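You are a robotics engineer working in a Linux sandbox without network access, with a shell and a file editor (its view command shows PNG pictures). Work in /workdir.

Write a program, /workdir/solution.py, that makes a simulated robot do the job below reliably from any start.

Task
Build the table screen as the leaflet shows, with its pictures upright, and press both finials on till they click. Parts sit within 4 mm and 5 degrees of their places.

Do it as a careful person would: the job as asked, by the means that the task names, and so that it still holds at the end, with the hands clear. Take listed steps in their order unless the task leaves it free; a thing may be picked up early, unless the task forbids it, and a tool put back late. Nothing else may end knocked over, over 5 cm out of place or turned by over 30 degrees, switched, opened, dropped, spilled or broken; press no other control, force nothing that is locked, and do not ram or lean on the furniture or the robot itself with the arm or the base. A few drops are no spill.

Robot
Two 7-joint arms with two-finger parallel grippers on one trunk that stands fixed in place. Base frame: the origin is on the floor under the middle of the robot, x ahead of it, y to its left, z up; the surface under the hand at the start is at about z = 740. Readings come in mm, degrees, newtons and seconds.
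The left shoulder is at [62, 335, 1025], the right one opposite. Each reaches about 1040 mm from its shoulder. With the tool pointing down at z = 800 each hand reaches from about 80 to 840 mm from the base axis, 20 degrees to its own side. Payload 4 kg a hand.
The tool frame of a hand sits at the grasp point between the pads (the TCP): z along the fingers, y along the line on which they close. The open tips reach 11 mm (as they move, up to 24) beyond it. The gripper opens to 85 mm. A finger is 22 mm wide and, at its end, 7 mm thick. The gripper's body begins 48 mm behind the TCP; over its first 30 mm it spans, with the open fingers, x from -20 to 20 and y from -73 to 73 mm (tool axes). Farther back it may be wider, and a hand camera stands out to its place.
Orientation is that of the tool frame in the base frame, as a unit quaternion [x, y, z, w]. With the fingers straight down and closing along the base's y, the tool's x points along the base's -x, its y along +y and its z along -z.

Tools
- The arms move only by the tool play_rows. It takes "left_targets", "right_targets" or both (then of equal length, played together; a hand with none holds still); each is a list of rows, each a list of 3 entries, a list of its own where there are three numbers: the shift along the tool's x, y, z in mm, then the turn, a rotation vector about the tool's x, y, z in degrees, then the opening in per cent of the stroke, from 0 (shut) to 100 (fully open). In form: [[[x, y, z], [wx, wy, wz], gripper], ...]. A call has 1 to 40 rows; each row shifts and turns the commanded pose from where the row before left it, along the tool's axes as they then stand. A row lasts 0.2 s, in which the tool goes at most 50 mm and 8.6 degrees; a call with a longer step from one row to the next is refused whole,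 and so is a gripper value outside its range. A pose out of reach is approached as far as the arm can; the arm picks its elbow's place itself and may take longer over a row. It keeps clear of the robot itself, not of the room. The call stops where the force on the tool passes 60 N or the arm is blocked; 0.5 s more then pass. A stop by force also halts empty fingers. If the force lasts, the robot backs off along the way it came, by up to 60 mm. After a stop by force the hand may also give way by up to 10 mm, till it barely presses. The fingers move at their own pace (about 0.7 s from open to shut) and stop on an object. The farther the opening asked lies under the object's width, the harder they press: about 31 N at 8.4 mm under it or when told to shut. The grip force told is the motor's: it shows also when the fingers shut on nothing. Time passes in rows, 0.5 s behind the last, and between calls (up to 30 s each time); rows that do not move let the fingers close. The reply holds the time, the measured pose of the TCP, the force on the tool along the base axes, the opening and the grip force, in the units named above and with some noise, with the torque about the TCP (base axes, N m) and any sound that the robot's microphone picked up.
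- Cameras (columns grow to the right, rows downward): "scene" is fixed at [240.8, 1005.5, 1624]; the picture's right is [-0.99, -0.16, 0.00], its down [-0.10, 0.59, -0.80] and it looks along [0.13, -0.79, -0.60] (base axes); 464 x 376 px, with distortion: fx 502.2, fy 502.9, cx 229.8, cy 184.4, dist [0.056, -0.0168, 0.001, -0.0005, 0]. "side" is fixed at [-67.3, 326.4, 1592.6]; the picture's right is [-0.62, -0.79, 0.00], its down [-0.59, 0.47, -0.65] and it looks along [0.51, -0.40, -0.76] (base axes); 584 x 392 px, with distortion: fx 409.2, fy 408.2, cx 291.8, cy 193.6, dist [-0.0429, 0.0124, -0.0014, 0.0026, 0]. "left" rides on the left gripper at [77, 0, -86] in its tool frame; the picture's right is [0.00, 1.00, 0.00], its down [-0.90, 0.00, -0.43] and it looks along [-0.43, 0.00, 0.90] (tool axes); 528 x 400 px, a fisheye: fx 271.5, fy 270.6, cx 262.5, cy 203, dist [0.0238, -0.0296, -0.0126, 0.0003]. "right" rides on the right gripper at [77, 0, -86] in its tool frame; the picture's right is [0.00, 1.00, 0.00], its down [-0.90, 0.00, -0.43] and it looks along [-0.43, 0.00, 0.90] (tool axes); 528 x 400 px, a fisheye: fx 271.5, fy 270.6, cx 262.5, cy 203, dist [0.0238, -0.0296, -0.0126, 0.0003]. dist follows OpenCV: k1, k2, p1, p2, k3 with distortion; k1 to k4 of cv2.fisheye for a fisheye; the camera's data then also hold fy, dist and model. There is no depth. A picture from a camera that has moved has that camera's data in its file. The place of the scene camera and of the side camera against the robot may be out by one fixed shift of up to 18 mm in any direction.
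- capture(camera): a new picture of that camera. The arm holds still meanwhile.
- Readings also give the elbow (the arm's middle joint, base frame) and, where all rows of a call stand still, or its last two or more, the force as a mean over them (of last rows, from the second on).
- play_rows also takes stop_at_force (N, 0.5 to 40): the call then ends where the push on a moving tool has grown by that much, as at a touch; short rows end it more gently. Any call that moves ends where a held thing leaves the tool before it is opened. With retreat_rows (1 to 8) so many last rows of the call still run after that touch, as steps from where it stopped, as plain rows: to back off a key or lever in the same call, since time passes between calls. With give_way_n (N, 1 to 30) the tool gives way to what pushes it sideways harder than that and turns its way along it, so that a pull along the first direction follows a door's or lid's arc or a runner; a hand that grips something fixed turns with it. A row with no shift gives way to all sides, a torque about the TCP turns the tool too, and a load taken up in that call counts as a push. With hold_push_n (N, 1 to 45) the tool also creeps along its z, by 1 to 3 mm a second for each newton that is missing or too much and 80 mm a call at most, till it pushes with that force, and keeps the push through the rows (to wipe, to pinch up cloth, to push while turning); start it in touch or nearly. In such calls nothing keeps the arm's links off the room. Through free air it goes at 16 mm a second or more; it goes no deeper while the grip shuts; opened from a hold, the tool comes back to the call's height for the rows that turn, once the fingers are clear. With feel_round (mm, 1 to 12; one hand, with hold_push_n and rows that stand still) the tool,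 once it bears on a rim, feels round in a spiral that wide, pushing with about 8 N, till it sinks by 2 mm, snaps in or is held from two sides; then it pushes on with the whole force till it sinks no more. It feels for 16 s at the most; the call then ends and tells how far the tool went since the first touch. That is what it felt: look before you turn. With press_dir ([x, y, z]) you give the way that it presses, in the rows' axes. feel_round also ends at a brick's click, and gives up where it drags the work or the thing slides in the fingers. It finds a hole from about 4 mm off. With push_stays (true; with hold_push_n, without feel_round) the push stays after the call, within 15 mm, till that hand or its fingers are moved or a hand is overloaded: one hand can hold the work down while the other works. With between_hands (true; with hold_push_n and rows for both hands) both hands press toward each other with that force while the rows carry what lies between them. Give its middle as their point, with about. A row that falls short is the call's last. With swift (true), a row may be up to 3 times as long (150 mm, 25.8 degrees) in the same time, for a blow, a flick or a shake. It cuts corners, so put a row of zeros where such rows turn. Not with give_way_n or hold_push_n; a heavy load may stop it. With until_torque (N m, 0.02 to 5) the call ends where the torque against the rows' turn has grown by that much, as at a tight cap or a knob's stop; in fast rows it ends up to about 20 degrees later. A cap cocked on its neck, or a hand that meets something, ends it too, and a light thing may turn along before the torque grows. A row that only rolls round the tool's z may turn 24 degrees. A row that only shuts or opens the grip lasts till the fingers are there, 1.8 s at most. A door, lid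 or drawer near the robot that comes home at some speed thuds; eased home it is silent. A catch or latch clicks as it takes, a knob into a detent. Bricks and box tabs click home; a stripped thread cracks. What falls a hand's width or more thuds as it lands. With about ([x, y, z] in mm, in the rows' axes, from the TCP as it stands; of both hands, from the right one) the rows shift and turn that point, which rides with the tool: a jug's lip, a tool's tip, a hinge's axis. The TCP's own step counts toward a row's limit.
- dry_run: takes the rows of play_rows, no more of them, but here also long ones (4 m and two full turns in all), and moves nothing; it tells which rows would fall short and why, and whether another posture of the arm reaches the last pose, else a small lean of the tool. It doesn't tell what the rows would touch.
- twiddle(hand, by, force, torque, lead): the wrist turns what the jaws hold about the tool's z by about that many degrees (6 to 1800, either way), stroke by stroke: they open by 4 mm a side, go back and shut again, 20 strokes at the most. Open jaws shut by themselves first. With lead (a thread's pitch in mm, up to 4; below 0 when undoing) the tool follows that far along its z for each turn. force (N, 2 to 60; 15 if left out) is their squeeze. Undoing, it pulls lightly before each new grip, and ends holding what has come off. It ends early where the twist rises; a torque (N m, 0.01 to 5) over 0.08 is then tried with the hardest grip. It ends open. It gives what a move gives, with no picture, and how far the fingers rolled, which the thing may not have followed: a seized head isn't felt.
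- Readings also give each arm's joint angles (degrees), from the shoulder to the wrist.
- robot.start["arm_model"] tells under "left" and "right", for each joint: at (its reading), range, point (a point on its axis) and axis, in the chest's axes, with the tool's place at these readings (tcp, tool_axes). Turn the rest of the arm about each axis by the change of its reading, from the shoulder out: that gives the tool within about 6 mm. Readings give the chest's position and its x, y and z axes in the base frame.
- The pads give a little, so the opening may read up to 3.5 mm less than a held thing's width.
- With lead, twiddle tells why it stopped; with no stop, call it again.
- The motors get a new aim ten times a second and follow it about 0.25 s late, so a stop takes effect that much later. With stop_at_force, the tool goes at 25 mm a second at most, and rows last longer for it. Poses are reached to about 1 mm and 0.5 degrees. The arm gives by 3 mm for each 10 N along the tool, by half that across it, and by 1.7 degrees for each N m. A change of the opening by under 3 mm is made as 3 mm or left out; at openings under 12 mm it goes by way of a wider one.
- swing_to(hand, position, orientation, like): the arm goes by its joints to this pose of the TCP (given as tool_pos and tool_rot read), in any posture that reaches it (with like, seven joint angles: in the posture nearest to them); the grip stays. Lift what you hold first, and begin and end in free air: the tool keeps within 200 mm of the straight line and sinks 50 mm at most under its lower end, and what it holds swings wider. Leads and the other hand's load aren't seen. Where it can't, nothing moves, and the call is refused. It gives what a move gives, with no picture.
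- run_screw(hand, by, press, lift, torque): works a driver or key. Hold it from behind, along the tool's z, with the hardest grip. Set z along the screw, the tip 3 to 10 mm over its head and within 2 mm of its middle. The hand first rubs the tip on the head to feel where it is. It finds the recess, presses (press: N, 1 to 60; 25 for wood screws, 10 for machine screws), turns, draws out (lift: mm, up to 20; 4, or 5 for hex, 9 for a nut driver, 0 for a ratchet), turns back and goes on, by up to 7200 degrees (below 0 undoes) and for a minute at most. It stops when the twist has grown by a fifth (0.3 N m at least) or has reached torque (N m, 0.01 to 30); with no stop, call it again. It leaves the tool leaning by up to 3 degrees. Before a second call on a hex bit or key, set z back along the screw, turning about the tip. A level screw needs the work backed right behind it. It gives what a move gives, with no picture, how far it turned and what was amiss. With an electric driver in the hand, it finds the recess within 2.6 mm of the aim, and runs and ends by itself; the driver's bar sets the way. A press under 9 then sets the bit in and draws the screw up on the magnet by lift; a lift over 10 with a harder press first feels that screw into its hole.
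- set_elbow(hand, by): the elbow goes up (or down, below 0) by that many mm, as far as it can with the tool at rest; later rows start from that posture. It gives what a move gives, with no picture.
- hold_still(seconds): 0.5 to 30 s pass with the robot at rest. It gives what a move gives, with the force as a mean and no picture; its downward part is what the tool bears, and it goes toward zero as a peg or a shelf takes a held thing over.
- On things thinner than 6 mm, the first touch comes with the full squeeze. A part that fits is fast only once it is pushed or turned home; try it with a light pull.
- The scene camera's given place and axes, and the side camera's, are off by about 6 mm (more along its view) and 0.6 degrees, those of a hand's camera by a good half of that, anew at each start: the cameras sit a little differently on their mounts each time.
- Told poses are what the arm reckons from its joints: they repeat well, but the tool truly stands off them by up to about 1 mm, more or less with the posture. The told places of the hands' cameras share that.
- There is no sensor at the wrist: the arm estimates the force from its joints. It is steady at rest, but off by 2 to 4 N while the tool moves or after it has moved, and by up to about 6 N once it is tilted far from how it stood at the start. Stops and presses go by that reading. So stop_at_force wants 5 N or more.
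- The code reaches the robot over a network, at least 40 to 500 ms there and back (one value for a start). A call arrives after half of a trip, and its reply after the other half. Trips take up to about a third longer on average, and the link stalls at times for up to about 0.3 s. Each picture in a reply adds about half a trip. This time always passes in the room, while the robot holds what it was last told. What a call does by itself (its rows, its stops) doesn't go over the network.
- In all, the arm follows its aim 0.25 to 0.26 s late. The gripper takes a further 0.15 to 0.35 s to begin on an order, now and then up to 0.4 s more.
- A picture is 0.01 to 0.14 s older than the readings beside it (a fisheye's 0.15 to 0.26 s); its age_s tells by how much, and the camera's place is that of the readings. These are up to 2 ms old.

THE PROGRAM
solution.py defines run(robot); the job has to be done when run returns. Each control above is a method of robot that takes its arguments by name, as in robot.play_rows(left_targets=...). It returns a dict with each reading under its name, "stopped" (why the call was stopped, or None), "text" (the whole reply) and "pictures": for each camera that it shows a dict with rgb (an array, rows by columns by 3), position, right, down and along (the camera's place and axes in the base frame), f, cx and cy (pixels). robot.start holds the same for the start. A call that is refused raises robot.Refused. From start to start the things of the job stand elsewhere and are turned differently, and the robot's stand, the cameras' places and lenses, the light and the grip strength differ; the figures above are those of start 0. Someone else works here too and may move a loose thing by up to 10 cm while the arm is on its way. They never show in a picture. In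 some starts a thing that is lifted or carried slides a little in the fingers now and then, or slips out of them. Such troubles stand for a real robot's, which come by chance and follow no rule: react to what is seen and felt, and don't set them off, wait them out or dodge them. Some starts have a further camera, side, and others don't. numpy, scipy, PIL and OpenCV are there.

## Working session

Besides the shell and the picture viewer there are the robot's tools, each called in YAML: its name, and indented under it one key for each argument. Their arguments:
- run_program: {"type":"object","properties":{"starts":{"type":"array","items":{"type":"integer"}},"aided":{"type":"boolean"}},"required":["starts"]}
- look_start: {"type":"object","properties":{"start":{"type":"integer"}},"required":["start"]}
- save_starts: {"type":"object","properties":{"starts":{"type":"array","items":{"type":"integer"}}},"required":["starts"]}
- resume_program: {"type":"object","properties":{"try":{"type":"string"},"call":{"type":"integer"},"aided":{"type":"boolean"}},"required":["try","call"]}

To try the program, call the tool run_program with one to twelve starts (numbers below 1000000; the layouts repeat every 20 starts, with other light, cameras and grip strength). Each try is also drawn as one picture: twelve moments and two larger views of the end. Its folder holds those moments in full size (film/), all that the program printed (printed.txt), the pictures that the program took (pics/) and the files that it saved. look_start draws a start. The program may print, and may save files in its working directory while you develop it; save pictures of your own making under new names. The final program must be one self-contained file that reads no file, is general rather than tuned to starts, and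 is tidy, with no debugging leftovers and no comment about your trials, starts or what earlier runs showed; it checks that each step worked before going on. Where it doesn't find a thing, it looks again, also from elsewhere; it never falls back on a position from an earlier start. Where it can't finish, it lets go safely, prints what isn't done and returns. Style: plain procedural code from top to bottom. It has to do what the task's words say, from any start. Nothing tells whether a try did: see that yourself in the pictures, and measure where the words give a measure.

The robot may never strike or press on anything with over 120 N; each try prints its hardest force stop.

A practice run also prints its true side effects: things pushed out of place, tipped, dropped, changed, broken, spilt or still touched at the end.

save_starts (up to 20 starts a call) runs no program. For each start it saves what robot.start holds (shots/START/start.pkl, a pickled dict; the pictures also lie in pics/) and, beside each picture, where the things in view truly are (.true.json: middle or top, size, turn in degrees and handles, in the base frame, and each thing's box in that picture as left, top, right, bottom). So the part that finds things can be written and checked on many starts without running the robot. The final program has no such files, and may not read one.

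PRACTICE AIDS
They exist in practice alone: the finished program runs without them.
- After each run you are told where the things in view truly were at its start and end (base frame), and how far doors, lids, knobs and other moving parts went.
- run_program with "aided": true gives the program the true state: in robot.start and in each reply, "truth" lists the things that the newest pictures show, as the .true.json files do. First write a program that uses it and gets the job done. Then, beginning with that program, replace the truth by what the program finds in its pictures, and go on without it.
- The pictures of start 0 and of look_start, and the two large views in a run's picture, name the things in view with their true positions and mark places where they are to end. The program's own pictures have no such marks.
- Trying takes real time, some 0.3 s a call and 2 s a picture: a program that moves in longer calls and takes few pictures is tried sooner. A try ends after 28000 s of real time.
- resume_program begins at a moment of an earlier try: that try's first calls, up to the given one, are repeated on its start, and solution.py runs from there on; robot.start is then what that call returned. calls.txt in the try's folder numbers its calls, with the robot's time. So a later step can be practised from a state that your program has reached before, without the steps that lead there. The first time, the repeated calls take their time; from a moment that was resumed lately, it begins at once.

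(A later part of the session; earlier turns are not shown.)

```bash
cd /workdir && grep -h "close . finial" runs/011*/notes.txt runs/012*/notes.txt | wc -l; for d in runs/011* runs/012*; do grep -H "close . finial\|no way to take\|could not be made" $d/notes.txt | sed -e 's/runs.//; s/notes.txt://; s/| base//' | cut -c1-140 | head -7; done
```

```text
83
011_start9/[367 t821] close r finial [1.32 2.85] 0.85 d [ 1.2  0.3  0.5 -0.   2.7 -0.8] E[-1.7 -0.3  0.7] y89.9 t92.9/88  
012_start0/[385 t676] close r finial [  9.4  169.85] 0.55 d [  3.   -7.6  -4.7 169.8   2.6   2.7] E[ -2.2 -10.4  -3.1] y-86.9 t95.1/88  
012_start0/[389 t686] close r finial [ 11.79 178.37] 0.55 d [   0.1   -0.2  -11.8 -178.3   -1.1   -3.7] E[ 1.5  0.8 -2.1] y91.5 t87.3/88  
012_start0/[393 t703] close r finial [1.2  6.24] 0.55 d [ 0.1  1.2 -0.1 -2.6 -5.7  0. ] E[ 0.3  1.1 -2.2] y94.1 t81.6/88  
012_start0/[397 t714] close r finial [5.66 3.63] 0.55 d [ 2.4 -1.1 -5.  -1.6  3.3 -0. ] E[-0.  -3.7 -5.3] y95.6 t84.9/88  
012_start0/[397 t714] fit_part TROUBLE there is no way to take the finial
012_start0/[429 t804] close r finial [ 7.62 17.27] 0.59 d [  7.2  -2.3   1.1   0.8 -17.2   1. ] E[ 0.4 -3.4 -4. ] y95.2 t85.0/88  
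012_start0/[429 t804] fit_part TROUBLE there is no way to take the finial
012_start10/[478 t946] close r finial [  5.7  163.11] 0.58 d [   2.1    5.2    1.  -154.     2.2   53.8] E[ 1.2  1.5 -1.5] y97.2 t85.1/88  
012_start10/[482 t961] close r finial [6.03 1.77] 0.58 d [ 4.4  0.9  4.  -1.4  1.1 -0. ] E[-2.  -1.7 -5.5] y98.6 t86.1/88  
012_start10/[482 t961] fit_part TROUBLE there is no way to take the finial
012_start10/[514 t1056] close r finial [  4.17 175.23] 0.59 d [   2.3   -0.8   -3.4 -171.7    8.1   34.1] E[-0.7 -1.2 -6.3] y-100.1 t89.4/88
012_start10/[514 t1056] fit_part TROUBLE there is no way to take the finial
012_start10/[545 t1142] close r finial [5.64 5.28] 0.71 d [ 4.9 -1.   2.6 -4.   3.5  0.3] E[-2.6 -2.2 -4.4] y98.3 t85.4/88  
012_start10/[545 t1142] fit_part TROUBLE there is no way to take the finial
012_start17/[393 t885] close r finial [3.81 5.6 ] 0.69 d [ 0.8  3.2 -1.9 -5.5  0.5  0.9] E[-1.  -0.5 -0.2] y-93.6 t87.9/88  
012_start17/[426 t960] close r finial [  8.22 156.91] 0.54 d [  5.8  -5.8  -0.4 156.7   6.6   4.4] E[-0.4 -2.5 -0.6] y-99.4 t100.4/88  
012_start17/[430 t968] close r finial [ 1.13 15.42] 0.54 d [  1.    0.1   0.5  -2.1 -15.3   0.4] E[-0.2 -2.7 -1.7] y-97.3 t85.1/88  
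012_start17/[434 t975] close r finial [ 2.2  13.69] 0.54 d [-2.   0.3 -0.9 -0.4 13.7 -0.3] E[-0.4 -1.7  0.3] y-96.8 t98.8/88  
012_start4/[347 t713] close r finial [1.9  9.24] 0.6 d [ 0.9  0.1  1.7 -8.8  2.9 -0. ] E[-7.   4.   2.3] y-163.7 t61.1/125  
012_start5/[376 t685] close r finial [  7.11 162.97] 0.6 d [   6.4    2.3   -2.  -161.4    3.   -22.5] E[-2.4  1.  -1.9] y-94.3 t102.2/88  
012_start5/[380 t689] close r finial [2.87 3.05] 0.6 d [ 1.9  0.7  2.  -1.5 -2.7 -0. ] E[-4.1  1.3 -4.2] y-92.9 t99.5/88  
012_start5/[380 t689] fit_part TROUBLE there is no way to take the finial
012_start5/[412 t775] close r finial [1.48 7.22] 0.74 d [ 0.5 -1.2 -0.7  0.8 -7.2  0. ] E[-1.5  1.   1.1] y-87.7 t78.8/89  
012_start5/[448 t842] close r finial [  5.23 158.9 ] 0.58 d [   4.9    1.9    0.2 -158.6    1.8   -9. ] E[-0.5  0.1 -0.6] y-95.6 t96.1/88  
012_start5/[452 t852] close r finial [  6.94 179.71] 0.58 d [  -0.1    0.6   -6.9 -178.1   -0.   -24. ] E[ 4.8 -4.3  0.2] y84.0 t99.3/88  
012_start5/[456 t866] close r finial [  9.72 179.88] 0.58 d [   3.     0.5   -9.2 -179.8   -0.9   -4.3] E[-2.7  1.6 -1.2] y-96.1 t83.5/88  
012_start6/[354 t660] close r finial [ 10.84 159.79] 0.64 d [ 10.5  -1.9   1.7 159.2   1.  -13.7] E[-5.  -0.1 -7.3] y-97.0 t92.0/88  
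012_start6/[354 t660] fit_part TROUBLE there is no way to take the finial
012_start6/[386 t757] close r finial [ 8.62 35.1 ] 0.68 d [  6.2   1.3   5.8 -22.1  27.1   2.8] E[-8.  -3.7 -2.4] y86.2 t104.0/88  
012_start6/[390 t769] close r finial [ 10.01 176.26] 0.68 d [   1.4    2.4   -9.6 -175.4   -2.8  -17.1] E[ 1.5 -0.7 -1.4] y-97.5 t87.1/88  
012_start6/[394 t780] close r finial [ 6.79 11.37] 0.68 d [  3.8   3.6  -4.4  -2.2 -11.2  -0. ] E[-3.8  0.5 -5.4] y-95.1 t76.0/88  
012_start6/[394 t780] fit_part TROUBLE there is no way to take the finial
012_start6/[425 t857] close r finial [ 4.59 91.13] 0.67 d [ -1.1   0.2   4.5  25.2 -75.8 -43.9] E[-5.2 -3.1  4.5] y114.5 t11.2/88  
012_start7/[358 t738] close r finial [5.06 2.35] 0.77 d [ 3.7  2.8 -2.  -1.   2.1 -0.1] E[-0.   0.3 -2.9] y-95.7 t86.6/88  
012_start7/[362 t749] close r finial [3.92 0.9 ] 0.77 d [-3.5  1.2  1.4  0.5  0.7 -0.1] E[ 1.2 -0.8  0.7] y-96.2 t87.3/88  
012_start7/[375 t786] close r finial [5.08 1.87] 0.66 d [ 2.9 -4.2 -0.5 -1.4  0.7  1. ] E[ 0.1 -0.6 -1.9] y95.5 t84.9/88  
012_start7/[379 t790] close r finial [0.24 0.71] 0.66 d [ 0.1  0.1 -0.2 -0.7 -0.2  0. ] E[ 0.  -0.4 -1.9] y96.2 t84.6/88  
012_start7/[418 t878] close r finial [1.78 1.99] 0.77 d [-1.3  0.7  0.9 -1.4 -1.4 -0. ] E[ 2.3 -1.   2. ] y-95.1 t88.7/88  
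012_start7/[436 t952] close r finial [  4.99 179.83] 0.77 d [  -0.6   -0.5   -4.9 -179.7   -0.    -6.7] E[ 5.2 -0.3  2.4] y84.5 t94.5/88  
012_start7/[442 t973] close l finial [  6.09 179.32] 0.77 d [   3.     0.7   -5.3 -178.9   -0.   -12.8] E[-0.3  0.1 -0.2] y-96.2 t93.7/88  
012_start8/[484 t1021] close r finial [4.29 5.26] 0.67 d [-0.4  4.2  0.6  0.6 -5.2 -0. ] E[ 1.5 -1.2  0.8] y-95.0 t82.6/88  
012_start8/[513 t1107] close r finial [1.9  6.58] 0.63 d [-0.9  1.7 -0.2 -5.8  3.1 -0.2] E[0.3 0.9 0.1] y-88.2 t90.9/88  
012_start8/[547 t1170] close l finial [ 1.86 15.2 ] 0.67 d [ -0.   -1.2  -1.4   0.8 -15.2   0.5] E[ 1.7 -1.1  1.4] y-96.4 t84.9/88  
012_start8/[551 t1174] close l finial [0.14 0.99] 0.67 d [-0.  -0.1 -0.   0.4 -0.9  0.1] E[ 1.6 -1.2  1.5] y-96.8 t84.1/88  
```

```bash
cd /workdir && cat > /tmp/t.py <<'E'
import sys; sys.path.insert(0,'/workdir/tools')
from dbg import *
m=module(); spy(m); ims=[]
for run,call in (('011_start9',367),('012_start0',385),('012_start0',397),('012_start10',482),('012_start17',426),('012_start4',347),('012_start5',380),('012_start5',452),('012_start6',354),('012_start6',390),('012_start7',436),('012_start8',547)):
    R=Run(m,run); sn=R.snaps('look_closely',call)[0]; a=R.restore(sn); m.look_closely(R,*a); it=a[1]; v=m.VIEWS[0]
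    t=R.true(it); c=m.project(v,np.array(t['centre'],float)); print(run,call,round(np.linalg.norm(v['pose'][:3,3]-t['centre'])),t['centre'],t['size'],t['yaw'],t['tilt'])
    ims.append(draw(m,v,[it],m.scene,5,(c[0]-44,c[1]-36,c[0]+44,c[1]+36),gain=1.3))
pack(ims)
E
python /tmp/t.py
```

```text
011_start9 367 188 [368.0, -427.0, 749.0] [18.0, 18.0, 29.0] 79.0 88
012_start0 385 183 [343.0, -292.0, 758.0] [18.0, 18.0, 29.0] -22.0 88
012_start0 397 187 [343.0, -292.0, 758.0] [18.0, 18.0, 29.0] -22.0 88
012_start10 482 182 [502.0, -442.0, 758.0] [18.0, 18.0, 29.0] 116.0 88
012_start17 426 184 [370.0, -143.0, 758.0] [18.0, 18.0, 29.0] 35.0 88
012_start4 347 197 [619.0, -215.0, 751.0] [18.0, 18.0, 29.0] -37.0 125
012_start5 380 186 [514.0, -382.0, 758.0] [18.0, 18.0, 29.0] -119.0 88
012_start5 452 191 [514.0, -382.0, 758.0] [18.0, 18.0, 29.0] -119.0 88
012_start6 354 194 [389.0, -327.0, 758.0] [18.0, 18.0, 29.0] 125.0 88
012_start6 390 194 [389.0, -327.0, 758.0] [18.0, 18.0, 29.0] 125.0 88
012_start7 436 190 [600.0, -159.0, 749.0] [18.0, 18.0, 29.0] -81.0 88
012_start8 547 195 [397.0, 41.0, 749.0] [18.0, 18.0, 29.0] 66.0 88
```

View /workdir/v/a.png

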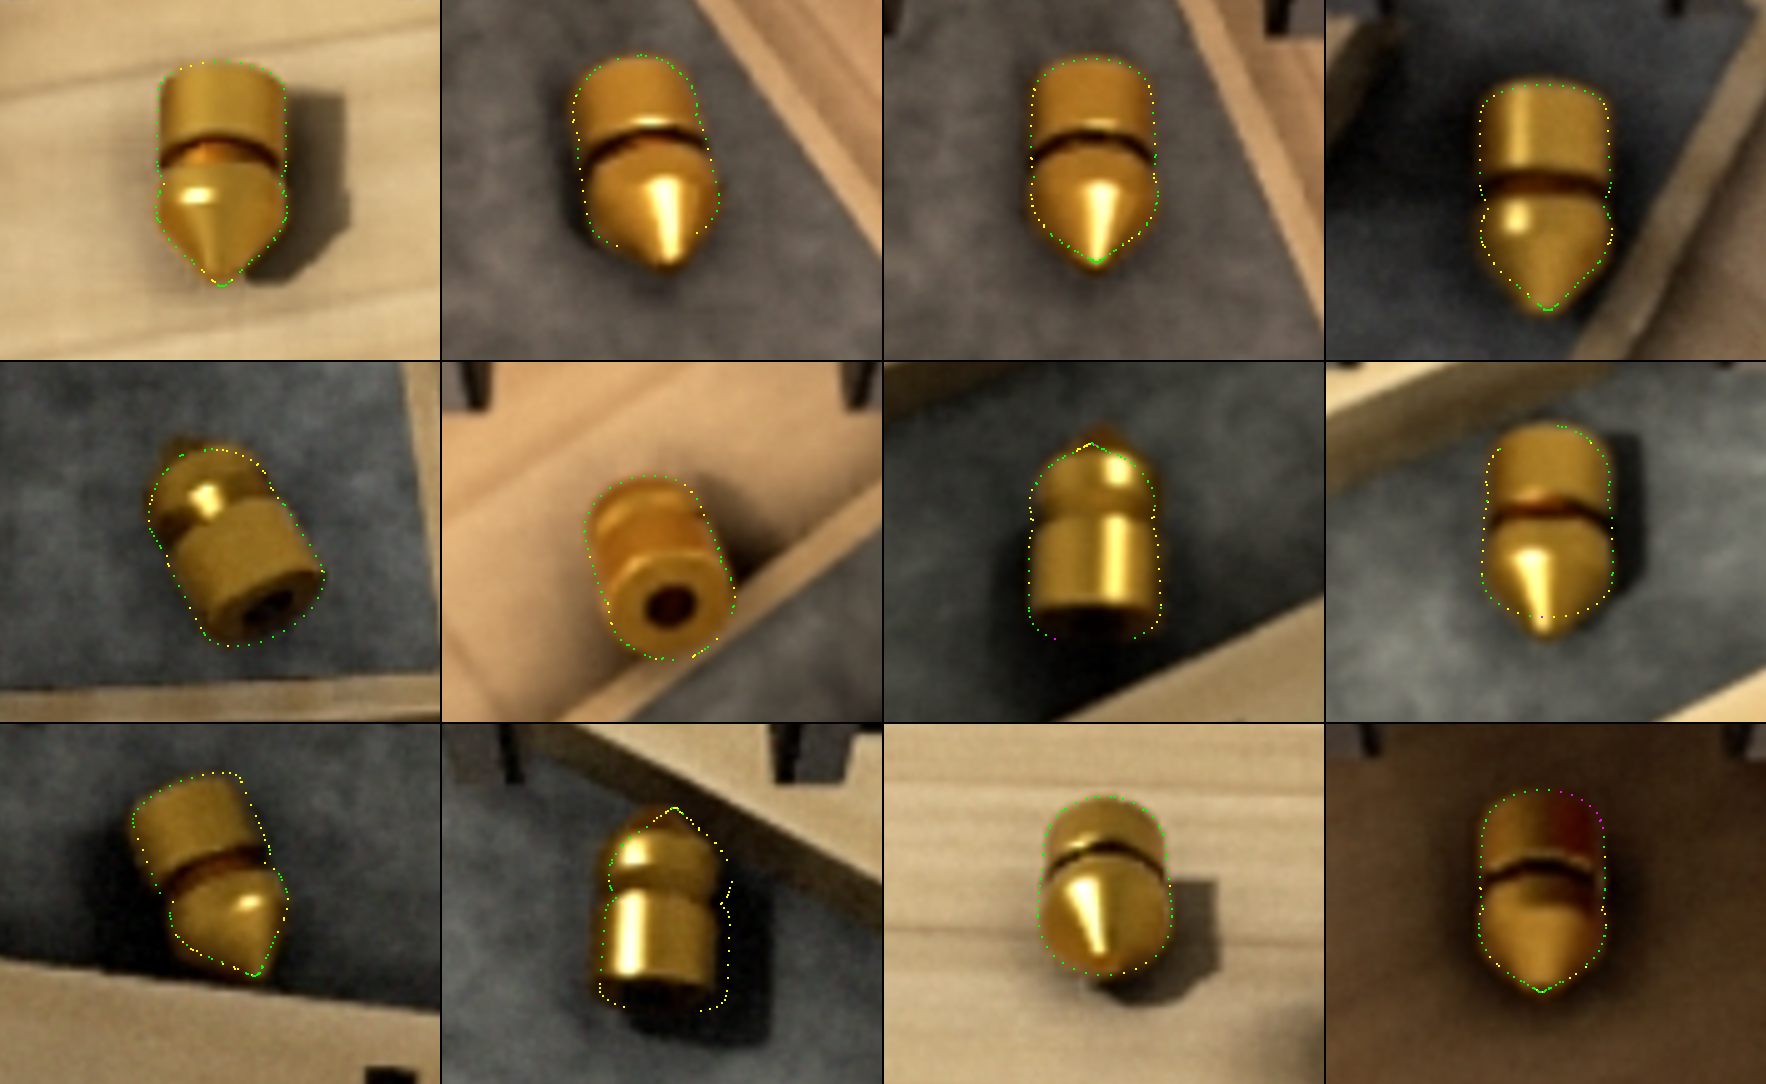

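```bash
cd /workdir && cat > tools/moved.py <<'E'
import sys,pickle,numpy as np
np.set_printoptions(precision=0,suppress=True,linewidth=220)
for d in sys.argv[1:]:
    L=pickle.load(open(d+'/log.pkl','rb')); print('==',d); last={}
    for i,(n,k,o) in enumerate(L):
        if not isinstance(o,dict): continue
        for t in o.get('truth') or []:
            if t['name'] not in('screen base','post board','panel board','screen leaflet'): continue
            p=last.get(t['name'])
            if p is None: last[t['name']]=(i,t,i); continue
            dd=np.array(t['centre'])-p[1]['centre']; dy=(t['yaw']-p[1]['yaw']+180)%360-180
            if np.linalg.norm(dd)>2.5 or abs(dy)>1.5: print(' ',t['name'],'seen',p[2],'->',i,n[:5],dd,dy,'tilt',t['tilt']); last[t['name']]=(i,t,i)
            else: last[t['name']]=(p[0],p[1],i)
E
python tools/moved.py runs/011* runs/012* | awk '/^==/{c=0} {if(c++<6) print}'; tools/notes.sh 012_start5 285 330
```

```text
== runs/011_start2
== runs/011_start3
== runs/011_start8
== runs/011_start9
== runs/012_start0
  screen base seen 558 -> 559 play_ [ 4. -3. 13.] 0.0 tilt 13
  screen base seen 559 -> 560 play_ [ -5.   3. -13.] 0.0 tilt 0
== runs/012_start1
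  screen base seen 384 -> 385 play_ [0. 0. 3.] 0.0 tilt 2
  screen base seen 391 -> 392 swing [43. 66. -3.] 52.0 tilt 0
== runs/012_start10
== runs/012_start12
== runs/012_start13
== runs/012_start17
  screen leaflet seen 370 -> 371 swing [3. 0. 0.] 1.0 tilt 0
== runs/012_start19
  screen base seen 312 -> 313 play_ [  9. -19.  54.] 2.0 tilt 15
  screen base seen 313 -> 314 swing [  3.  -5. -12.] 0.0 tilt 22
  screen base seen 314 -> 315 swing [  7. -12. -42.] 0.0 tilt 0
== runs/012_start4
== runs/012_start5
  screen base seen 547 -> 548 play_ [ 2. -4. 13.] 0.0 tilt 13
  screen base seen 548 -> 549 play_ [ -2.   5. -13.] 0.0 tilt 0
== runs/012_start6
== runs/012_start7
  screen base seen 409 -> 410 play_ [14. -1.  0.] -9.0 tilt 0
== runs/012_start8
  screen base seen 538 -> 539 play_ [ 2. -5. 12.] 1.0 tilt 13
  screen base seen 540 -> 541 swing [ -1.   5. -12.] 0.0 tilt 0
[289 t518] close l plum panel [5.38 2.84] 0.83 d [-2.7 -0.7 -4.6 -0.   2.8 -0.1] E[ 0.1 -3.  -2.7] y0.1 t2.7/0 | base 
[293 t524] grip l plum panel 5.6 cost 0.0
[300 t533] meas l plum panel 0.79 0.83 d [ 2.2  0.7  3.2  0.6 -2.8  0.2] E[-1.  -0.4 -0.3] y0.2 t2.8/3 | base E[-0.7 -0.5  0.6] y0.1 t0.0/0
[304 t535] meas l plum panel 0.76 0.83 d [ 0.1  0.3  0.1  0.3  0.  -0.1] E[-0.7  0.1  0.3] y0.1 t0.4/0 | base E[-0.6 -0.3  0.6] y0.1 t0.0/0
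[309 t540] meas l plum panel 0.66 0.83 d [-0.1 -0.1  0.2 -0.2  0.   0.1] E[-0.7 -0.2  0.4] y0.1 t0.4/1 | base E[-0.7 -0.2  0.5] y0.1 t0.0/0
[317 t559] meas l plum panel 0.79 0.83 d [-1.  -0.4  3.3 -0.  -0.  -0.1] E[-1.5  0.1  3.3] y0.1 t0.0/0 | base E[-0.9 -0.5  0.8] y0.2 t0.0/0
[317 t559] seat_part TROUBLE the plum panel does not sit in its place
```

```bash
cd /workdir && python tools/calls.py runs/012_start0 553 561 60| grep -v capt; python tools/calls.py runs/012_start8 535 541 60| grep -v capt; echo; python tools/calls.py runs/012_start7 405 411 60| grep -v capt; echo;  python tools/calls.py runs/012_start17 369 372 60| grep -v capt; tools/notes.sh 012_start7 395 412
```

```text
555 play_ r 1056.0 1r [0.3 0.1 0.1] [-0.  -0.3 -0.1] g0 {'stop_at_force': 10} -> [449.   45.1 973.9] F [ 1.9 -0.5  2.4] w 17.5 31.0 q [  1  68 -25  72 -56  94 133] 
556 play_ r 1058.4 9r [-16.5   0.1  -0.3] [-0.  0. -0.] g0 {'stop_at_force': 8} -> [449.2  45.8 962.3] F [1.5 0.5 9. ] w 17.5 30.7 q [  1  70 -25  71 -55  94 134] 
557 play_ r 1061.9 15r [-10.2  -0.4  -0.3] [ 0.1 -0.3  0.2] g0 {'stop_at_force': 35} -> [448.5  46.5 959.3] F [ 3.5  1.  21.4] w 17.5 30.5 q [  1  71 -25  71 -55  94 135] ['heard: snap']
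558 play_ r 1063.5 1r [0 0 0] [0 0 0] g35  -> [448.6  46.4 959.2] F [1.9 1.2 1.1] w 29.0 0.1 q [  1  71 -25  71 -55  94 135] 
559 play_ r 1065.5 7r [ -0.   0. -65.] [-0. -0. -0.] g35  -> [488.9  -0.1 963.1] F [ 4.2  9.4 28.1] w 29.0 0.1 q [ -3  74 -24  62 -53 101 130] ['heard: pop']
560 play_ r 1069.1 1r [0 0 0] [0 0 0] g54  -> [488.5  -0.6 962.6] F [1.  1.1 2. ] w 46.5 0.1 q [ -3  74 -25  63 -53 101 130] ['heard: snap']
561 swing r 1073.1 [  2.2  50.7 -12.4  79.6 -26.6  76.   66.6] -> [471.6 -88.9 866.9] F [0.9 0.7 0.6] w 46.5 0.1 q [  3  51 -11  80 -28  76  68] 
535 play_ r 1141.3 1r [-0.4  0.8  0.8] [ 0.  -1.4  0.1] g0 {'stop_at_force': 10} -> [317.6  73.2 972.1] F [-0.9 -1.4  2.7] w 17.8 36.9 q [ 16  55  -3 106 -76  92 161] 
536 play_ r 1144.1 9r [-16.5  -0.   -0.1] [ 0. -0.  0.] g0 {'stop_at_force': 8} -> [317.8  73.2 960.4] F [-0.6 -0.5  4.3] w 17.8 37.2 q [ 16  56  -3 106 -76  92 162] ["stopped in row 9 (right hand): the force on the tool chang
537 play_ r 1148.0 15r [-10.4   0.1  -0.1] [-0.2  0.  -0.1] g0 {'stop_at_force': 35} -> [317.5  73.4 958.5] F [-0.7 -2.2 20.7] w 17.8 36.3 q [ 16  57  -4 106 -76  92 164] ['heard: snap']
538 play_ r 1149.8 1r [0 0 0] [0 0 0] g35  -> [317.7  73.  958.5] F [-0.7 -1.   1.6] w 30.0 0.1 q [ 16  57  -4 106 -76  92 163] 
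539 play_ r 1152.0 7r [  0.  -0. -65.] [-0.  0. -0.] g35  -> [345.4  20.5 962.3] F [-7.1  1.  26.9] w 30.0 0.0 q [ 10  58  -2 102 -69  97 163] 
540 play_ l 1154.0 1r [0 0 0] [0 0 0] g40  -> [ 325.4  172.9 1003.7] F [ 1.  -2.9 -0.9] w 33.7 0.1 q [-18  26  -2 120 -48  85  72] 
541 swing r 1158.9 [-3.6  3.8  0.  92.6  0.  83.6 83.6] -> [ 398.5 -349.4 1099.6] F [0.6 0.9 1.9] w 30.0 0.0 q [-1  4  3 93  0 84 84] 

406 play_ r 842.2 1r [ 0.1 -0.  -0. ] [-0.   0.8  0.2] g0 {'stop_at_force': 10} -> [ 478.6 -112.1  971.4] F [2.4 0.  2. ] w 17.7 38.3 q [ -11   60   -2   96  110 -102  -24] 
407 play_ r 844.8 9r [-16.4   0.1  -1.4] [-0. -0.  0.] g0 {'stop_at_force': 8} -> [ 478.9 -111.9  959. ] F [2.4 1.  9.2] w 17.7 38.4 q [ -11   62   -2   95  110 -101  -22] 
408 play_ r 847.2 8r [-5.5  0.  -0.5] [-0. -0.  0.] g0 {'stop_at_force': 35} -> [ 478.6 -111.9  957.6] F [ 4.2  3.9 20. ] w 17.7 38.9 q [ -11   63   -3   95  110 -102  -22] ['heard: snap']
409 play_ r 849.0 1r [0 0 0] [0 0 0] g35  -> [ 478.6 -111.9  957.6] F [2.2 4.  4.2] w 29.9 0.2 q [ -12   63   -3   95  110 -101  -22] 
410 play_ r 851.2 7r [  0.  -0. -65.] [-0.  0.  0.] g35  -> [ 492.  -176.   943.9] F [0.4 4.2 4.4] w 29.9 0.0 q [ -20   66   -6   89  117 -103  -26] 
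411 play_ r 860.3 1r [0 0 0] [0 0 0] g40  -> [ 492.1 -176.1  944. ] F [0.3 4.  4.4] w 34.0 0.0 q [ -20   65   -6   89  117 -103  -26] 

370 play_ r 839.7 2r [  0.1   1.3 -34.4] [0. 0. 0.] g0  -> [ 382.7   26.9 1045.3] F [ 1.4  1.6 -4.3] w 22.0 20.7 q [ 31  25 -26  77  10  78 118] 
371 swing r 842.0 [ 52.4  19.8   0.   82.9   7.   72.1 120.5] -> [ 379.2   27.8 1045.6] F [-0.8 -0.3 -0.7] w 22.0 20.6 q [ 54  20   2  83   7  72 121] 
372 play_ r 843.3 2r [ 5.1 -0.5 34.6] [-0. -0.  0.] g0  -> [ 379.    27.8 1009.5] F [ 0.2  0.  -0.6] w 22.0 21.4 q [ 53  21   1  88   7  66 120] 
[396 t830] meas r finial 0.59 0.66 d [-2.5 -0.5  1.5 -0.  -2.3 -0.1] E[ 1.3 -1.8 -0.1] y-21.9 t2.2/4 | base E[ 0.2 -0.6  0.4] y0.0 t0.0/0
[401 t836] meas r finial 0.75 0.66 d [ 1.2  0.   0.6 -0.3  6.4  0. ] E[ 0.4 -0.3  0.6] y158.7 t6.4/6 | base E[ 0.4 -1.   0.2] y-0.1 t0.0/0
[405 t840] meas r finial 0.69 0.66 d [ 0.2  0.  -0.6 -0.2  0.8 -0. ] E[ 0.9 -0.5  0.5] y-178.3 t0.6/1 | base E[ 0.4 -1.1 -0.1] y-0.1 t0.0/0
[408 t847] stop: None ['heard: snap'] [[-0.3, -2.2, 0.2], [4.2, 3.9, 20.0]]
```

```bash
cd /workdir && python - <<'E'
import pickle,numpy as np
from scipy.spatial.transform import Rotation as R
np.set_printoptions(precision=2,suppress=True,linewidth=220)
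for r,cs in(('012_start8',(535,536,537,538,539)),('012_start0',(556,557,558,559)),('012_start7',(407,408,409))):
    L=pickle.load(open(f'/workdir/runs/{r}/log.pkl','rb'))
    for c in cs:
        o=L[c][2]; p=np.array(o['right_tool_pos']); M=R.from_quat(o['right_tool_rot']).as_matrix()
        t=min([t for t in o['truth'] if t['name']=='brass finial'],key=lambda t:np.linalg.norm(p-t['centre']))
        print(r,c,p,'axes z',M[2],'fin',t['centre'],t['foot_top_z'],t['tilt'],o['right_ft_force'],o['right_moment'],[l for l in o['text'].split('\n') if not l.startswith(('time_s','left','right','chest'))][:2] if c in(537,538) else '')
E
ls runs/012_start8/film; python - <<'E'
from PIL import Image
import glob
print(Image.open('/workdir/runs/012_start8/film.png').size)
E
```

```text
012_start8 535 [317.6  73.2 972.1] axes z [1.   0.   0.01] fin [309.0, 87.0, 973.0] [958.0, 988.0] 2 [-0.9, -1.4, 2.7] [0.17, -0.33, -0.23] 
012_start8 536 [317.8  73.2 960.4] axes z [ 1.   -0.    0.01] fin [309.0, 87.0, 961.0] [946.0, 976.0] 2 [-0.6, -0.5, 4.3] [0.21, -0.46, -0.12] 
012_start8 537 [317.5  73.4 958.5] axes z [1.   0.01 0.02] fin [309.0, 87.0, 960.0] [945.0, 974.0] 1 [-0.7, -2.2, 20.7] [0.37, -0.19, -0.09] ['heard: snap']
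012_start8 538 [317.7  73.  958.5] axes z [1.   0.   0.02] fin [309.0, 87.0, 960.0] [945.0, 974.0] 0 [-0.7, -1.0, 1.6] [0.18, -0.35, -0.14] []
012_start8 539 [345.4  20.5 962.3] axes z [1.   0.02 0.04] fin [331.0, 32.0, 965.0] [948.0, 982.0] 15 [-7.1, 1.0, 26.9] [0.8, -0.34, 0.31] 
012_start0 556 [449.2  45.8 962.3] axes z [ 1.   -0.    0.03] fin [439.0, 60.0, 962.0] [946.0, 978.0] 8 [1.5, 0.5, 9.0] [-0.21, -0.31, -0.36] 
012_start0 557 [448.5  46.5 959.3] axes z [1.   0.   0.03] fin [439.0, 61.0, 960.0] [945.0, 974.0] 1 [3.5, 1.0, 21.4] [-0.06, -0.23, 0.02] 
012_start0 558 [448.6  46.4 959.2] axes z [1.   0.   0.03] fin [439.0, 60.0, 960.0] [945.0, 974.0] 0 [1.9, 1.2, 1.1] [-0.15, -0.39, -0.03] 
012_start0 559 [488.9  -0.1 963.1] axes z [ 1.   -0.    0.05] fin [483.0, 17.0, 965.0] [948.0, 982.0] 15 [4.2, 9.4, 28.1] [0.25, 0.43, -0.57] 
012_start7 407 [ 478.9 -111.9  959. ] axes z [ 1.   -0.01  0.09] fin [475.0, -95.0, 961.0] [946.0, 976.0] 2 [2.4, 1.0, 9.2] [-0.23, -0.46, 0.21] 
012_start7 408 [ 478.6 -111.9  957.6] axes z [1.  0.  0.1] fin [475.0, -95.0, 960.0] [945.0, 974.0] 1 [4.2, 3.9, 20.0] [-0.14, -0.63, 0.51] 
012_start7 409 [ 478.6 -111.9  957.6] axes z [1.   0.   0.09] fin [476.0, -94.0, 960.0] [945.0, 974.0] 0 [2.2, 4.0, 4.2] [-0.29, -0.66, 0.36] 
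00_0s.png
01_42s.png
02_107s.png
03_139s.png
04_212s.png
05_299s.png
06_423s.png
07_588s.png
08_810s.png
09_949s.png
10_1109s.png
11_1244s.png
(1280, 1000)
```

```bash
cd /workdir && cat > /tmp/t.py <<'E'
import sys,pickle,numpy as np
np.set_printoptions(precision=0,suppress=True,linewidth=220)
for d in sys.argv[1:]:
    L=pickle.load(open(d+'/log.pkl','rb')); known=[]; out=[]
    for i,(n,k,o) in enumerate(L):
        if not isinstance(o,dict): continue
        if 'left_tool_pos' in o: tools=np.array([o['left_tool_pos'],o['right_tool_pos']]); grip=[o['left_grip_force'],o['right_grip_force']]
        for t in o.get('truth') or []:
            c=np.array(t['centre'])
            if t['name'] in('screen base',): continue
            same=[q for q in known if q[0]==t['name']]
            dist=min([np.linalg.norm(q[1]-c) for q in same],default=0)
            held=any(g>5 and np.linalg.norm(p-c)<130 for g,p in zip(grip,tools))
            if dist>8 and i>27 and not held and c[2]<860: out.append(f"{i} {t['name']} {c} d{dist:.0f}")
            if dist>2 or not same: known.append((t['name'],c))
    print(d[5:],out[:6])
E
python /tmp/t.py runs/011* runs/012* | cut -c1-330
```

```text
011_start2 []
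011_start3 ['261 narrow panel [377.   5. 793.] d30', '292 middle rail [377.   4. 820.] d23', '345 top rail [228. 357. 752.] d146']
011_start8 []
011_start9 ['255 narrow panel [503.  24. 793.] d36', '288 middle rail [503.  26. 820.] d34']
012_start0 ['281 narrow panel [389.  -6. 793.] d36', '317 middle rail [388.  -7. 820.] d23', '559 carved brace [ 378. -100.  802.] d15', '559 carved brace [326. -60. 816.] d15', '559 carved brace [475.  28. 802.] d16', '559 carved brace [423.  68. 817.] d16']
012_start1 ['255 narrow panel [329.  21. 793.] d36', '284 middle rail [330.  21. 820.] d22', '385 narrow panel [334.  18. 813.] d16', '392 carved brace [437. 144. 798.] d140', '392 carved brace [460.  82. 798.] d66', '392 carved brace [307.  31. 798.] d63']
012_start10 ['343 narrow panel [443. -90. 793.] d45', '376 middle rail [443. -91. 820.] d22']
012_start12 []
012_start13 []
012_start17 ['246 narrow panel [382.  29. 793.] d35', '277 middle rail [383.  29. 820.] d22', '370 middle rail [390.  29. 835.] d9', '371 grooved post [576. -12. 750.] d156']
012_start19 ['313 carved brace [376. -37. 829.] d15', '313 carved brace [321. -73. 829.] d17', '314 carved brace [378. -40. 805.] d18', '314 carved brace [322. -76. 805.] d21', '315 carved brace [ 478. -195.  798.] d40', '315 carved brace [ 422. -231.  798.] d42']
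012_start4 ['246 narrow panel [479. 104. 793.] d36', '277 middle rail [479. 103. 820.] d21', '463 brass finial [401. -42. 749.] d11']
012_start5 ['250 narrow panel [497.   9. 793.] d37', '279 middle rail [498.  10. 820.] d22', '548 carved brace [434. -58. 802.] d16', '548 carved brace [417.   6. 816.] d16', '548 carved brace [588. -15. 802.] d15', '548 carved brace [571.  48. 816.] d16']
012_start6 ['246 narrow panel [403.  24. 793.] d36', '282 middle rail [404.  24. 820.] d21']
012_start7 ['257 narrow panel [438. -19. 793.] d36', '288 middle rail [438. -20. 820.] d14', '410 carved brace [509. -87. 798.] d13', '410 carved brace [458.  65. 798.] d27', '410 carved brace [395.  44. 798.] d24', '410 grooved post [427.  54. 854.] d24']
012_start8 ['381 narrow panel [390. 111. 793.] d36', '411 middle rail [388. 111. 820.] d21', '539 carved brace [327.  42. 802.] d17', '539 carved brace [308. 105. 816.] d17', '539 carved brace [480.  88. 802.] d15', '539 carved brace [461. 151. 816.] d16']
```

```bash
cd /workdir && cat > tools/frame.py <<'E'
import sys,pickle,numpy as np
np.set_printoptions(precision=1,suppress=True,linewidth=220)
L=pickle.load(open('runs/'+sys.argv[1]+'/log.pkl','rb')); last=None
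for i in range(int(sys.argv[2]),min(len(L),int(sys.argv[3])+1)):
    n,k,o=L[i]
    if not isinstance(o,dict) or n=='capture': continue
    T=o.get('truth') or []; b=[t for t in T if t['name']=='screen base']
    if not b: continue
    b=b[0]; a=np.radians(b['yaw']); R=np.array([[np.cos(a),np.sin(a)],[-np.sin(a),np.cos(a)]]); s=''
    for t in T:
        p=R@(np.array(t['centre'])-b['centre'])[:2]
        if t['name'] not in('screen base','carved brace') and np.linalg.norm(p)<100: s+=f"{t['name'][:4]} {p} z{t['foot_top_z'][0]-773:.0f} t{t['tilt']}; "
    if s!=last: print(i,n[:5],s)
    last=s
E
python tools/frame.py 012_start1 296 326; tools/notes.sh 012_start1 290 325;  python tools/frame.py 012_start17 288 318; tools/notes.sh 012_start17 285 320; python - <<'E'
import pickle
L=pickle.load(open('/workdir/runs/012_start1/log.pkl','rb')); print(L[331][2]['stopped'])
E
```

```text
296 play_ groo [80.2 -0.4] z-20 t0; groo [-80.2   0.4] z-20 t0; narr [0. 0.] z0 t0; midd [0.8 0.5] z40 t0; 
299 swing groo [80.2 -0.4] z-20 t0; groo [-80.2   0.4] z-20 t0; narr [0. 0.] z0 t0; midd [0.8 0.5] z40 t0; plum [-3.1 -0.8] z224 t2; 
300 play_ groo [80.2 -0.4] z-20 t0; groo [-80.2   0.4] z-20 t0; narr [0. 0.] z0 t0; midd [0.8 0.5] z40 t0; plum [-1.7 -1.1] z197 t2; 
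305 play_ groo [80.2 -0.4] z-20 t0; groo [-80.2   0.4] z-20 t0; narr [0. 0.] z0 t0; midd [0.8 0.5] z40 t0; plum [-0.8 -0.5] z196 t0; 
310 play_ groo [80.2 -0.4] z-20 t0; groo [-80.2   0.4] z-20 t0; narr [0. 0.] z0 t0; midd [0.8 0.5] z40 t0; plum [-0.8 -0.5] z165 t0; 
311 hold_ groo [80.2 -0.4] z-20 t0; groo [-80.2   0.4] z-20 t0; narr [0. 0.] z0 t0; midd [0.8 0.5] z40 t0; plum [-0.8 -0.5] z166 t0; 
314 play_ groo [80.2 -0.4] z-20 t0; groo [-80.2   0.4] z-20 t0; narr [0. 0.] z0 t0; midd [0.8 0.5] z40 t0; plum [0. 0.] z166 t1; 
315 play_ groo [79.6  0.4] z-20 t1; groo [-80.7   1.2] z-20 t1; narr [-0.5  0.8] z0 t1; midd [0.3 1.4] z40 t1; plum [-1.9  1.1] z87 t1; 
316 play_ groo [79.6  0.4] z-20 t1; groo [-82.1   1.5] z-20 t1; narr [-0.5  0.8] z0 t1; midd [0.3 1.4] z40 t1; plum [-1.9  1.1] z54 t0; 
317 play_ groo [80.2 -0.4] z-20 t0; groo [-81.5   0.7] z-20 t1; narr [-0.5  0.8] z0 t0; midd [0.8 0.5] z40 t0; plum [-2.8  0.6] z54 t1; 
[292 t571] close l plum panel [3.96 1.6 ] 0.82 d [-1.2 -0.7 -3.7 -0.3  1.6 -0. ] E[ 0.4 -2.7 -2.2] y-0.4 t2.3/0 | base 
[296 t578] grip l plum panel 5.6 cost 0.0
[304 t599] meas l plum panel 0.72 0.82 d [ 1.9  0.1  3.5  0.2 -2.  -0.2] E[0.6 0.4 0.9] y-0.7 t2.0/2 | base E[ 0.2 -0.1  1. ] y-0.4 t0.0/0
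[308 t602] meas l plum panel 0.72 0.82 d [-0.1 -0.2  0.  -0.1 -0.   0.2] E[ 0.5 -0.3  1.2] y-0.2 t0.3/0 | base E[ 0.1 -0.2  1. ] y-0.4 t0.0/0
[313 t608] meas l plum panel 0.69 0.82 d [ 0.1  0.6 -0.5  0.8  0.2 -0.1] E[ 0.7 -0.5 -0.1] y-0.2 t0.9/0 | base E[0.2 0.2 1. ] y-0.4 t0.0/0
[321 t627] meas l plum panel 0.79 0.82 d [ 1.3  0.3  0.   0.2 -0.  -0.1] E[ 0.9 -1.4  0.5] y-0.5 t0.2/1 | base E[0.3 0.  1.1] y-0.3 t0.0/0
288 play_ groo [-80.3   0. ] z-20 t0; groo [80.3 -0. ] z-20 t0; narr [1.  0.1] z0 t0; midd [0. 0.] z40 t0; 
294 swing groo [-80.3   0. ] z-20 t0; groo [80.3 -0. ] z-20 t0; narr [1.  0.1] z0 t0; midd [0. 0.] z40 t0; plum [2.  0.2] z223 t2; 
295 play_ groo [-80.3   0. ] z-20 t0; groo [80.3 -0. ] z-20 t0; narr [1.  0.1] z0 t0; midd [0. 0.] z40 t0; plum [2.  0.2] z197 t2; 
300 play_ groo [-80.3   0. ] z-20 t0; groo [80.3 -0. ] z-20 t0; narr [1.  0.1] z0 t0; midd [0. 0.] z40 t0; plum [0. 0.] z197 t0; 
305 play_ groo [-80.3   0. ] z-20 t0; groo [80.3 -0. ] z-20 t0; narr [1.  0.1] z0 t0; midd [0. 0.] z40 t0; plum [0. 0.] z166 t0; 
310 play_ groo [-80.3   0. ] z-20 t0; groo [81.3  0.1] z-20 t1; narr [1.  0.1] z0 t0; midd [-1.  -0.1] z40 t0; plum [2.  0.2] z86 t0; 
311 play_ groo [-80.3   0. ] z-20 t0; groo [81.3  0.1] z-20 t1; narr [1.  0.1] z0 t0; midd [-1.  -0.1] z40 t0; plum [2.  0.2] z54 t0; 
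[287 t650] close l plum panel [3.4  1.97] 0.81 d [-1.5 -0.1 -3.1  0.1  2.  -0.2] E[-0.1 -2.9 -1.9] y0.3 t2.0/0 | base 
[291 t658] grip l plum panel 5.6 cost 0.0
[299 t679] meas l plum panel 0.82 0.81 d [ 1.9 -0.4  2.3  0.1 -2.1 -0.2] E[-0.3 -0.4  0.5] y-0.2 t2.1/2 | base E[-0.8 -0.4  0.6] y-0.2 t0.0/0
[303 t683] meas l plum panel 0.86 0.81 d [ 0.1 -0.1 -0.6 -0.2 -0.1  0.1] E[-0.7 -0.3  0. ] y-0.1 t0.1/0 | base E[-0.7 -0.5  0.5] y-0.1 t0.0/0
[308 t690] meas l plum panel 0.63 0.81 d [-0.4  0.2 -0.3 -0.   0.1 -0. ] E[-0.1 -0.4 -0.2] y-0.1 t0.2/0 | base E[-0.6 -0.6  0.3] y-0.2 t0.0/0
[316 t711] meas l plum panel 0.8 0.81 d [ 0.9  0.2  0.3  0.5 -0.   0.1] E[ 0.4 -0.7  0.1] y-0.2 t0.5/0 | base E[-0.7 -0.4  0.8] y-0.1 t0.0/0
stopped in row 5 (left hand): the held thing left the tool; the commanded pose is now the measured one
```

```bash
cd /workdir && python tools/calls.py runs/012_start17 304 313 40 | grep -v capt;  python tools/calls.py runs/012_start1 310 318 40 | grep -v capt
```

```text
304 play_ l 685.3 1r [-0.2 -0.1  0.1] [ 0.1 -0.1  0.1] g0 {'stop_at_force': 10} -> [ 382.1   28.6 1068.2] F [ 0.8  0.1 -0.4] w 5.6 20.0 q [ 42  17  -3  82   2  79 140] 
305 play_ l 688.4 11r [ 1.1 -0.  31. ] [-0.  0. -0.] g0 {'stop_at_force': 8} -> [ 382.2   28.7 1037.3] F [0.2 0.6 0.1] w 5.6 20.0 q [ 42  18  -3  86   2  74 140] 
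306 hold_still 689.8 [(5.6, [0.2, 0.5, 0.1]), (85.2, [-1.1, -2.2, 2.7])]
309 play_ l 692.3 1r [0.3 0.2 0.2] [0.  0.1 0.1] g0 {'stop_at_force': 10} -> [ 382.2   28.6 1037. ] F [0.1 0.5 0.2] w 5.6 19.4 q [ 42  18  -3  87   2  74 140] 
310 play_ l 701.2 40r [ 2.6 -0.1 79.6] [ 0.  0. -0.] g0 {'stop_at_force': 8} -> [380.4  29.  957. ] F [ 0.5  0.9 -1.2] w 5.6 19.8 q [ 41  22  -4  97   4  60 138] 
311 play_ l 705.5 17r [ 1.1 -0.  33.8] [ 0.  0. -0.] g0 {'stop_at_force': 8} -> [380.5  28.5 925.1] F [0.6 1.4 3.6] w 5.6 20.2 q [ 42  24  -3 100   3  55 139] 
312 play_ l 707.4 1r [0 0 0] [0 0 0] g21  -> [380.6  28.5 925.2] F [0.2 1.  0.3] w 18.0 0.0 q [ 42  24  -3 100   3  55 139] 
313 play_ l 709.6 7r [  0.   0. -65.] [ 0.  0. -0.] g21  -> [377.4  29.7 988.4] F [0.8 1.1 0.8] w 18.0 0.1 q [ 41  20  -4  94   3  65 139] 
310 play_ l 606.3 11r [ 1.1 -0.1 31. ] [ 0. -0. -0.] g0 {'stop_at_force': 8} -> [ 328.4   21.  1036.4] F [0.4 1.  1.1] w 5.6 31.9 q [ 46  14  -5  93   2  72 162] 
311 hold_still 607.5 [(5.6, [0.5, 0.8, 1.1]), (85.2, [0.8, -0.3, 2.0])]
314 play_ l 609.1 1r [-0.2  0.3 -0.8] [-0.8  0.2 -0.1] g0 {'stop_at_force': 10} -> [ 328.2   20.6 1037.5] F [0.6 0.9 0.6] w 5.6 32.8 q [ 46  14  -5  92   3  72 161] 
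315 play_ l 617.8 40r [ 2.5 -1.3 79.6] [ 0.  0. -0.] g0 {'stop_at_force': 8} -> [327.5  22.6 958. ] F [ 0.9 -0.2  2.1] w 5.6 32.8 q [ 47  18  -4 102   3  58 161] 
316 play_ l 621.8 17r [ 1.1 -0.5 33.8] [ 0.  0. -0.] g0 {'stop_at_force': 8} -> [327.6  23.2 924.9] F [ 0.9 -2.3  4.1] w 5.6 32.6 q [ 46  20  -4 106   3  52 161] 
317 play_ l 624.0 1r [0 0 0] [0 0 0] g21  -> [327.5  23.1 924.9] F [ 1.2 -0.2  2.1] w 17.9 0.2 q [ 46  20  -4 106   3  52 161] 
318 play_ l 626.0 7r [  0.   0. -65.] [ 0.  0. -0.] g21  -> [325.3  24.5 988.8] F [ 1.1 -0.1  0.9] w 17.9 0.2 q [ 46  16  -5  99   3  64 161] 
```

```bash
cd /workdir && cat > /tmp/t.py <<'E'
import sys,glob; sys.path.insert(0,'/workdir/tools')
from dbg import *
from scipy.spatial.transform import Rotation as R
m=module()
def P(o,h):
    T=m.shift(*o[h+'_tool_pos']); T[:3,:3]=R.from_quat(o[h+'_tool_rot']).as_matrix(); return T
res={}
for d in glob.glob('runs/012*'):
    L=pickle.load(open(d+'/log.pkl','rb')); prev=L[0][2]
    for n,k,o in L[1:]:
        if not isinstance(o,dict) or n=='capture': continue
        if n=='play_rows' and not o['stopped']:
            h='left' if 'left_targets' in k else 'right'; rows=k[h+'_targets']
            if len(rows)>=11 and np.linalg.norm(np.array(o[h+'_ft_force'])-prev[h+'_ft_force'])<4:
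                for q in (None,2,1):
                    T=P(prev,h)
                    for r in rows:
                        s=np.r_[r[0],r[1]]; T=T@m.nudge(s if q is None else s.round(q))
                    res.setdefault(q,[]).append(np.r_[m.step_between(T,P(o,h)),len(rows),np.abs(rows[0][1]).max()])
        prev=o
for q,v in res.items():
    v=np.array(v); print(q,len(v),'rms',np.sqrt((v**2).mean(0))[:6],'long',np.sqrt((v[v[:,6]>25]**2).mean(0))[:6], (v[:,7]>0.004).sum(), np.sqrt((v[v[:,7]>0.004]**2).mean(0))[3:6])
E
python /tmp/t.py
```

```text
None 191 rms [0.7  0.56 0.93 0.12 0.12 0.07] long [1.34 0.95 1.34 0.18 0.16 0.09] 0 [nan nan nan]
2 191 rms [0.7  0.57 0.94 0.12 0.12 0.07] long [1.33 0.94 1.38 0.18 0.16 0.09] 0 [nan nan nan]
1 191 rms [0.4  0.42 0.79 0.12 0.12 0.07] long [0.34 0.6  0.55 0.18 0.16 0.09] 0 [nan nan nan]/tmp/t.py:22: RuntimeWarning: Mean of empty slice.
  v=np.array(v); print(q,len(v),'rms',np.sqrt((v**2).mean(0))[:6],'long',np.sqrt((v[v[:,6]>25]**2).mean(0))[:6], (v[:,7]>0.004).sum(), np.sqrt((v[v[:,7]>0.004]**2).mean(0))[3:6])
numpy/_core/_methods.py:136: RuntimeWarning: invalid value encountered in divide
  ret = um.true_divide(
```

```bash
cd /workdir && cat > /tmp/t.py <<'E'
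import sys; sys.path.insert(0,'/workdir/tools')
from dbg import *
m=module(); spy(m); ims=[]
R=Run(m,'012_start5'); a=R.restore(R.snaps('look_closely',289)[0]); m.look_closely(R,*a); it=a[1]
ims.append(draw(m,m.VIEWS[0],[it],m.scene,2,True))
for call in (309,317):
    a=R.restore(R.snaps('measure',call)[0]); m.measure(R,*a); it=a[1]
    for v in m.VIEWS: ims.append(draw(m,v,[it]+m.seated(),m.scene+[w['gripper'] for w in m.VIEWS],2,(60,0,470,400)))
pack([ims[0],ims[2],ims[3],ims[4]],width=1700)
E
python /tmp/t.py
```

```text
(no output)
```

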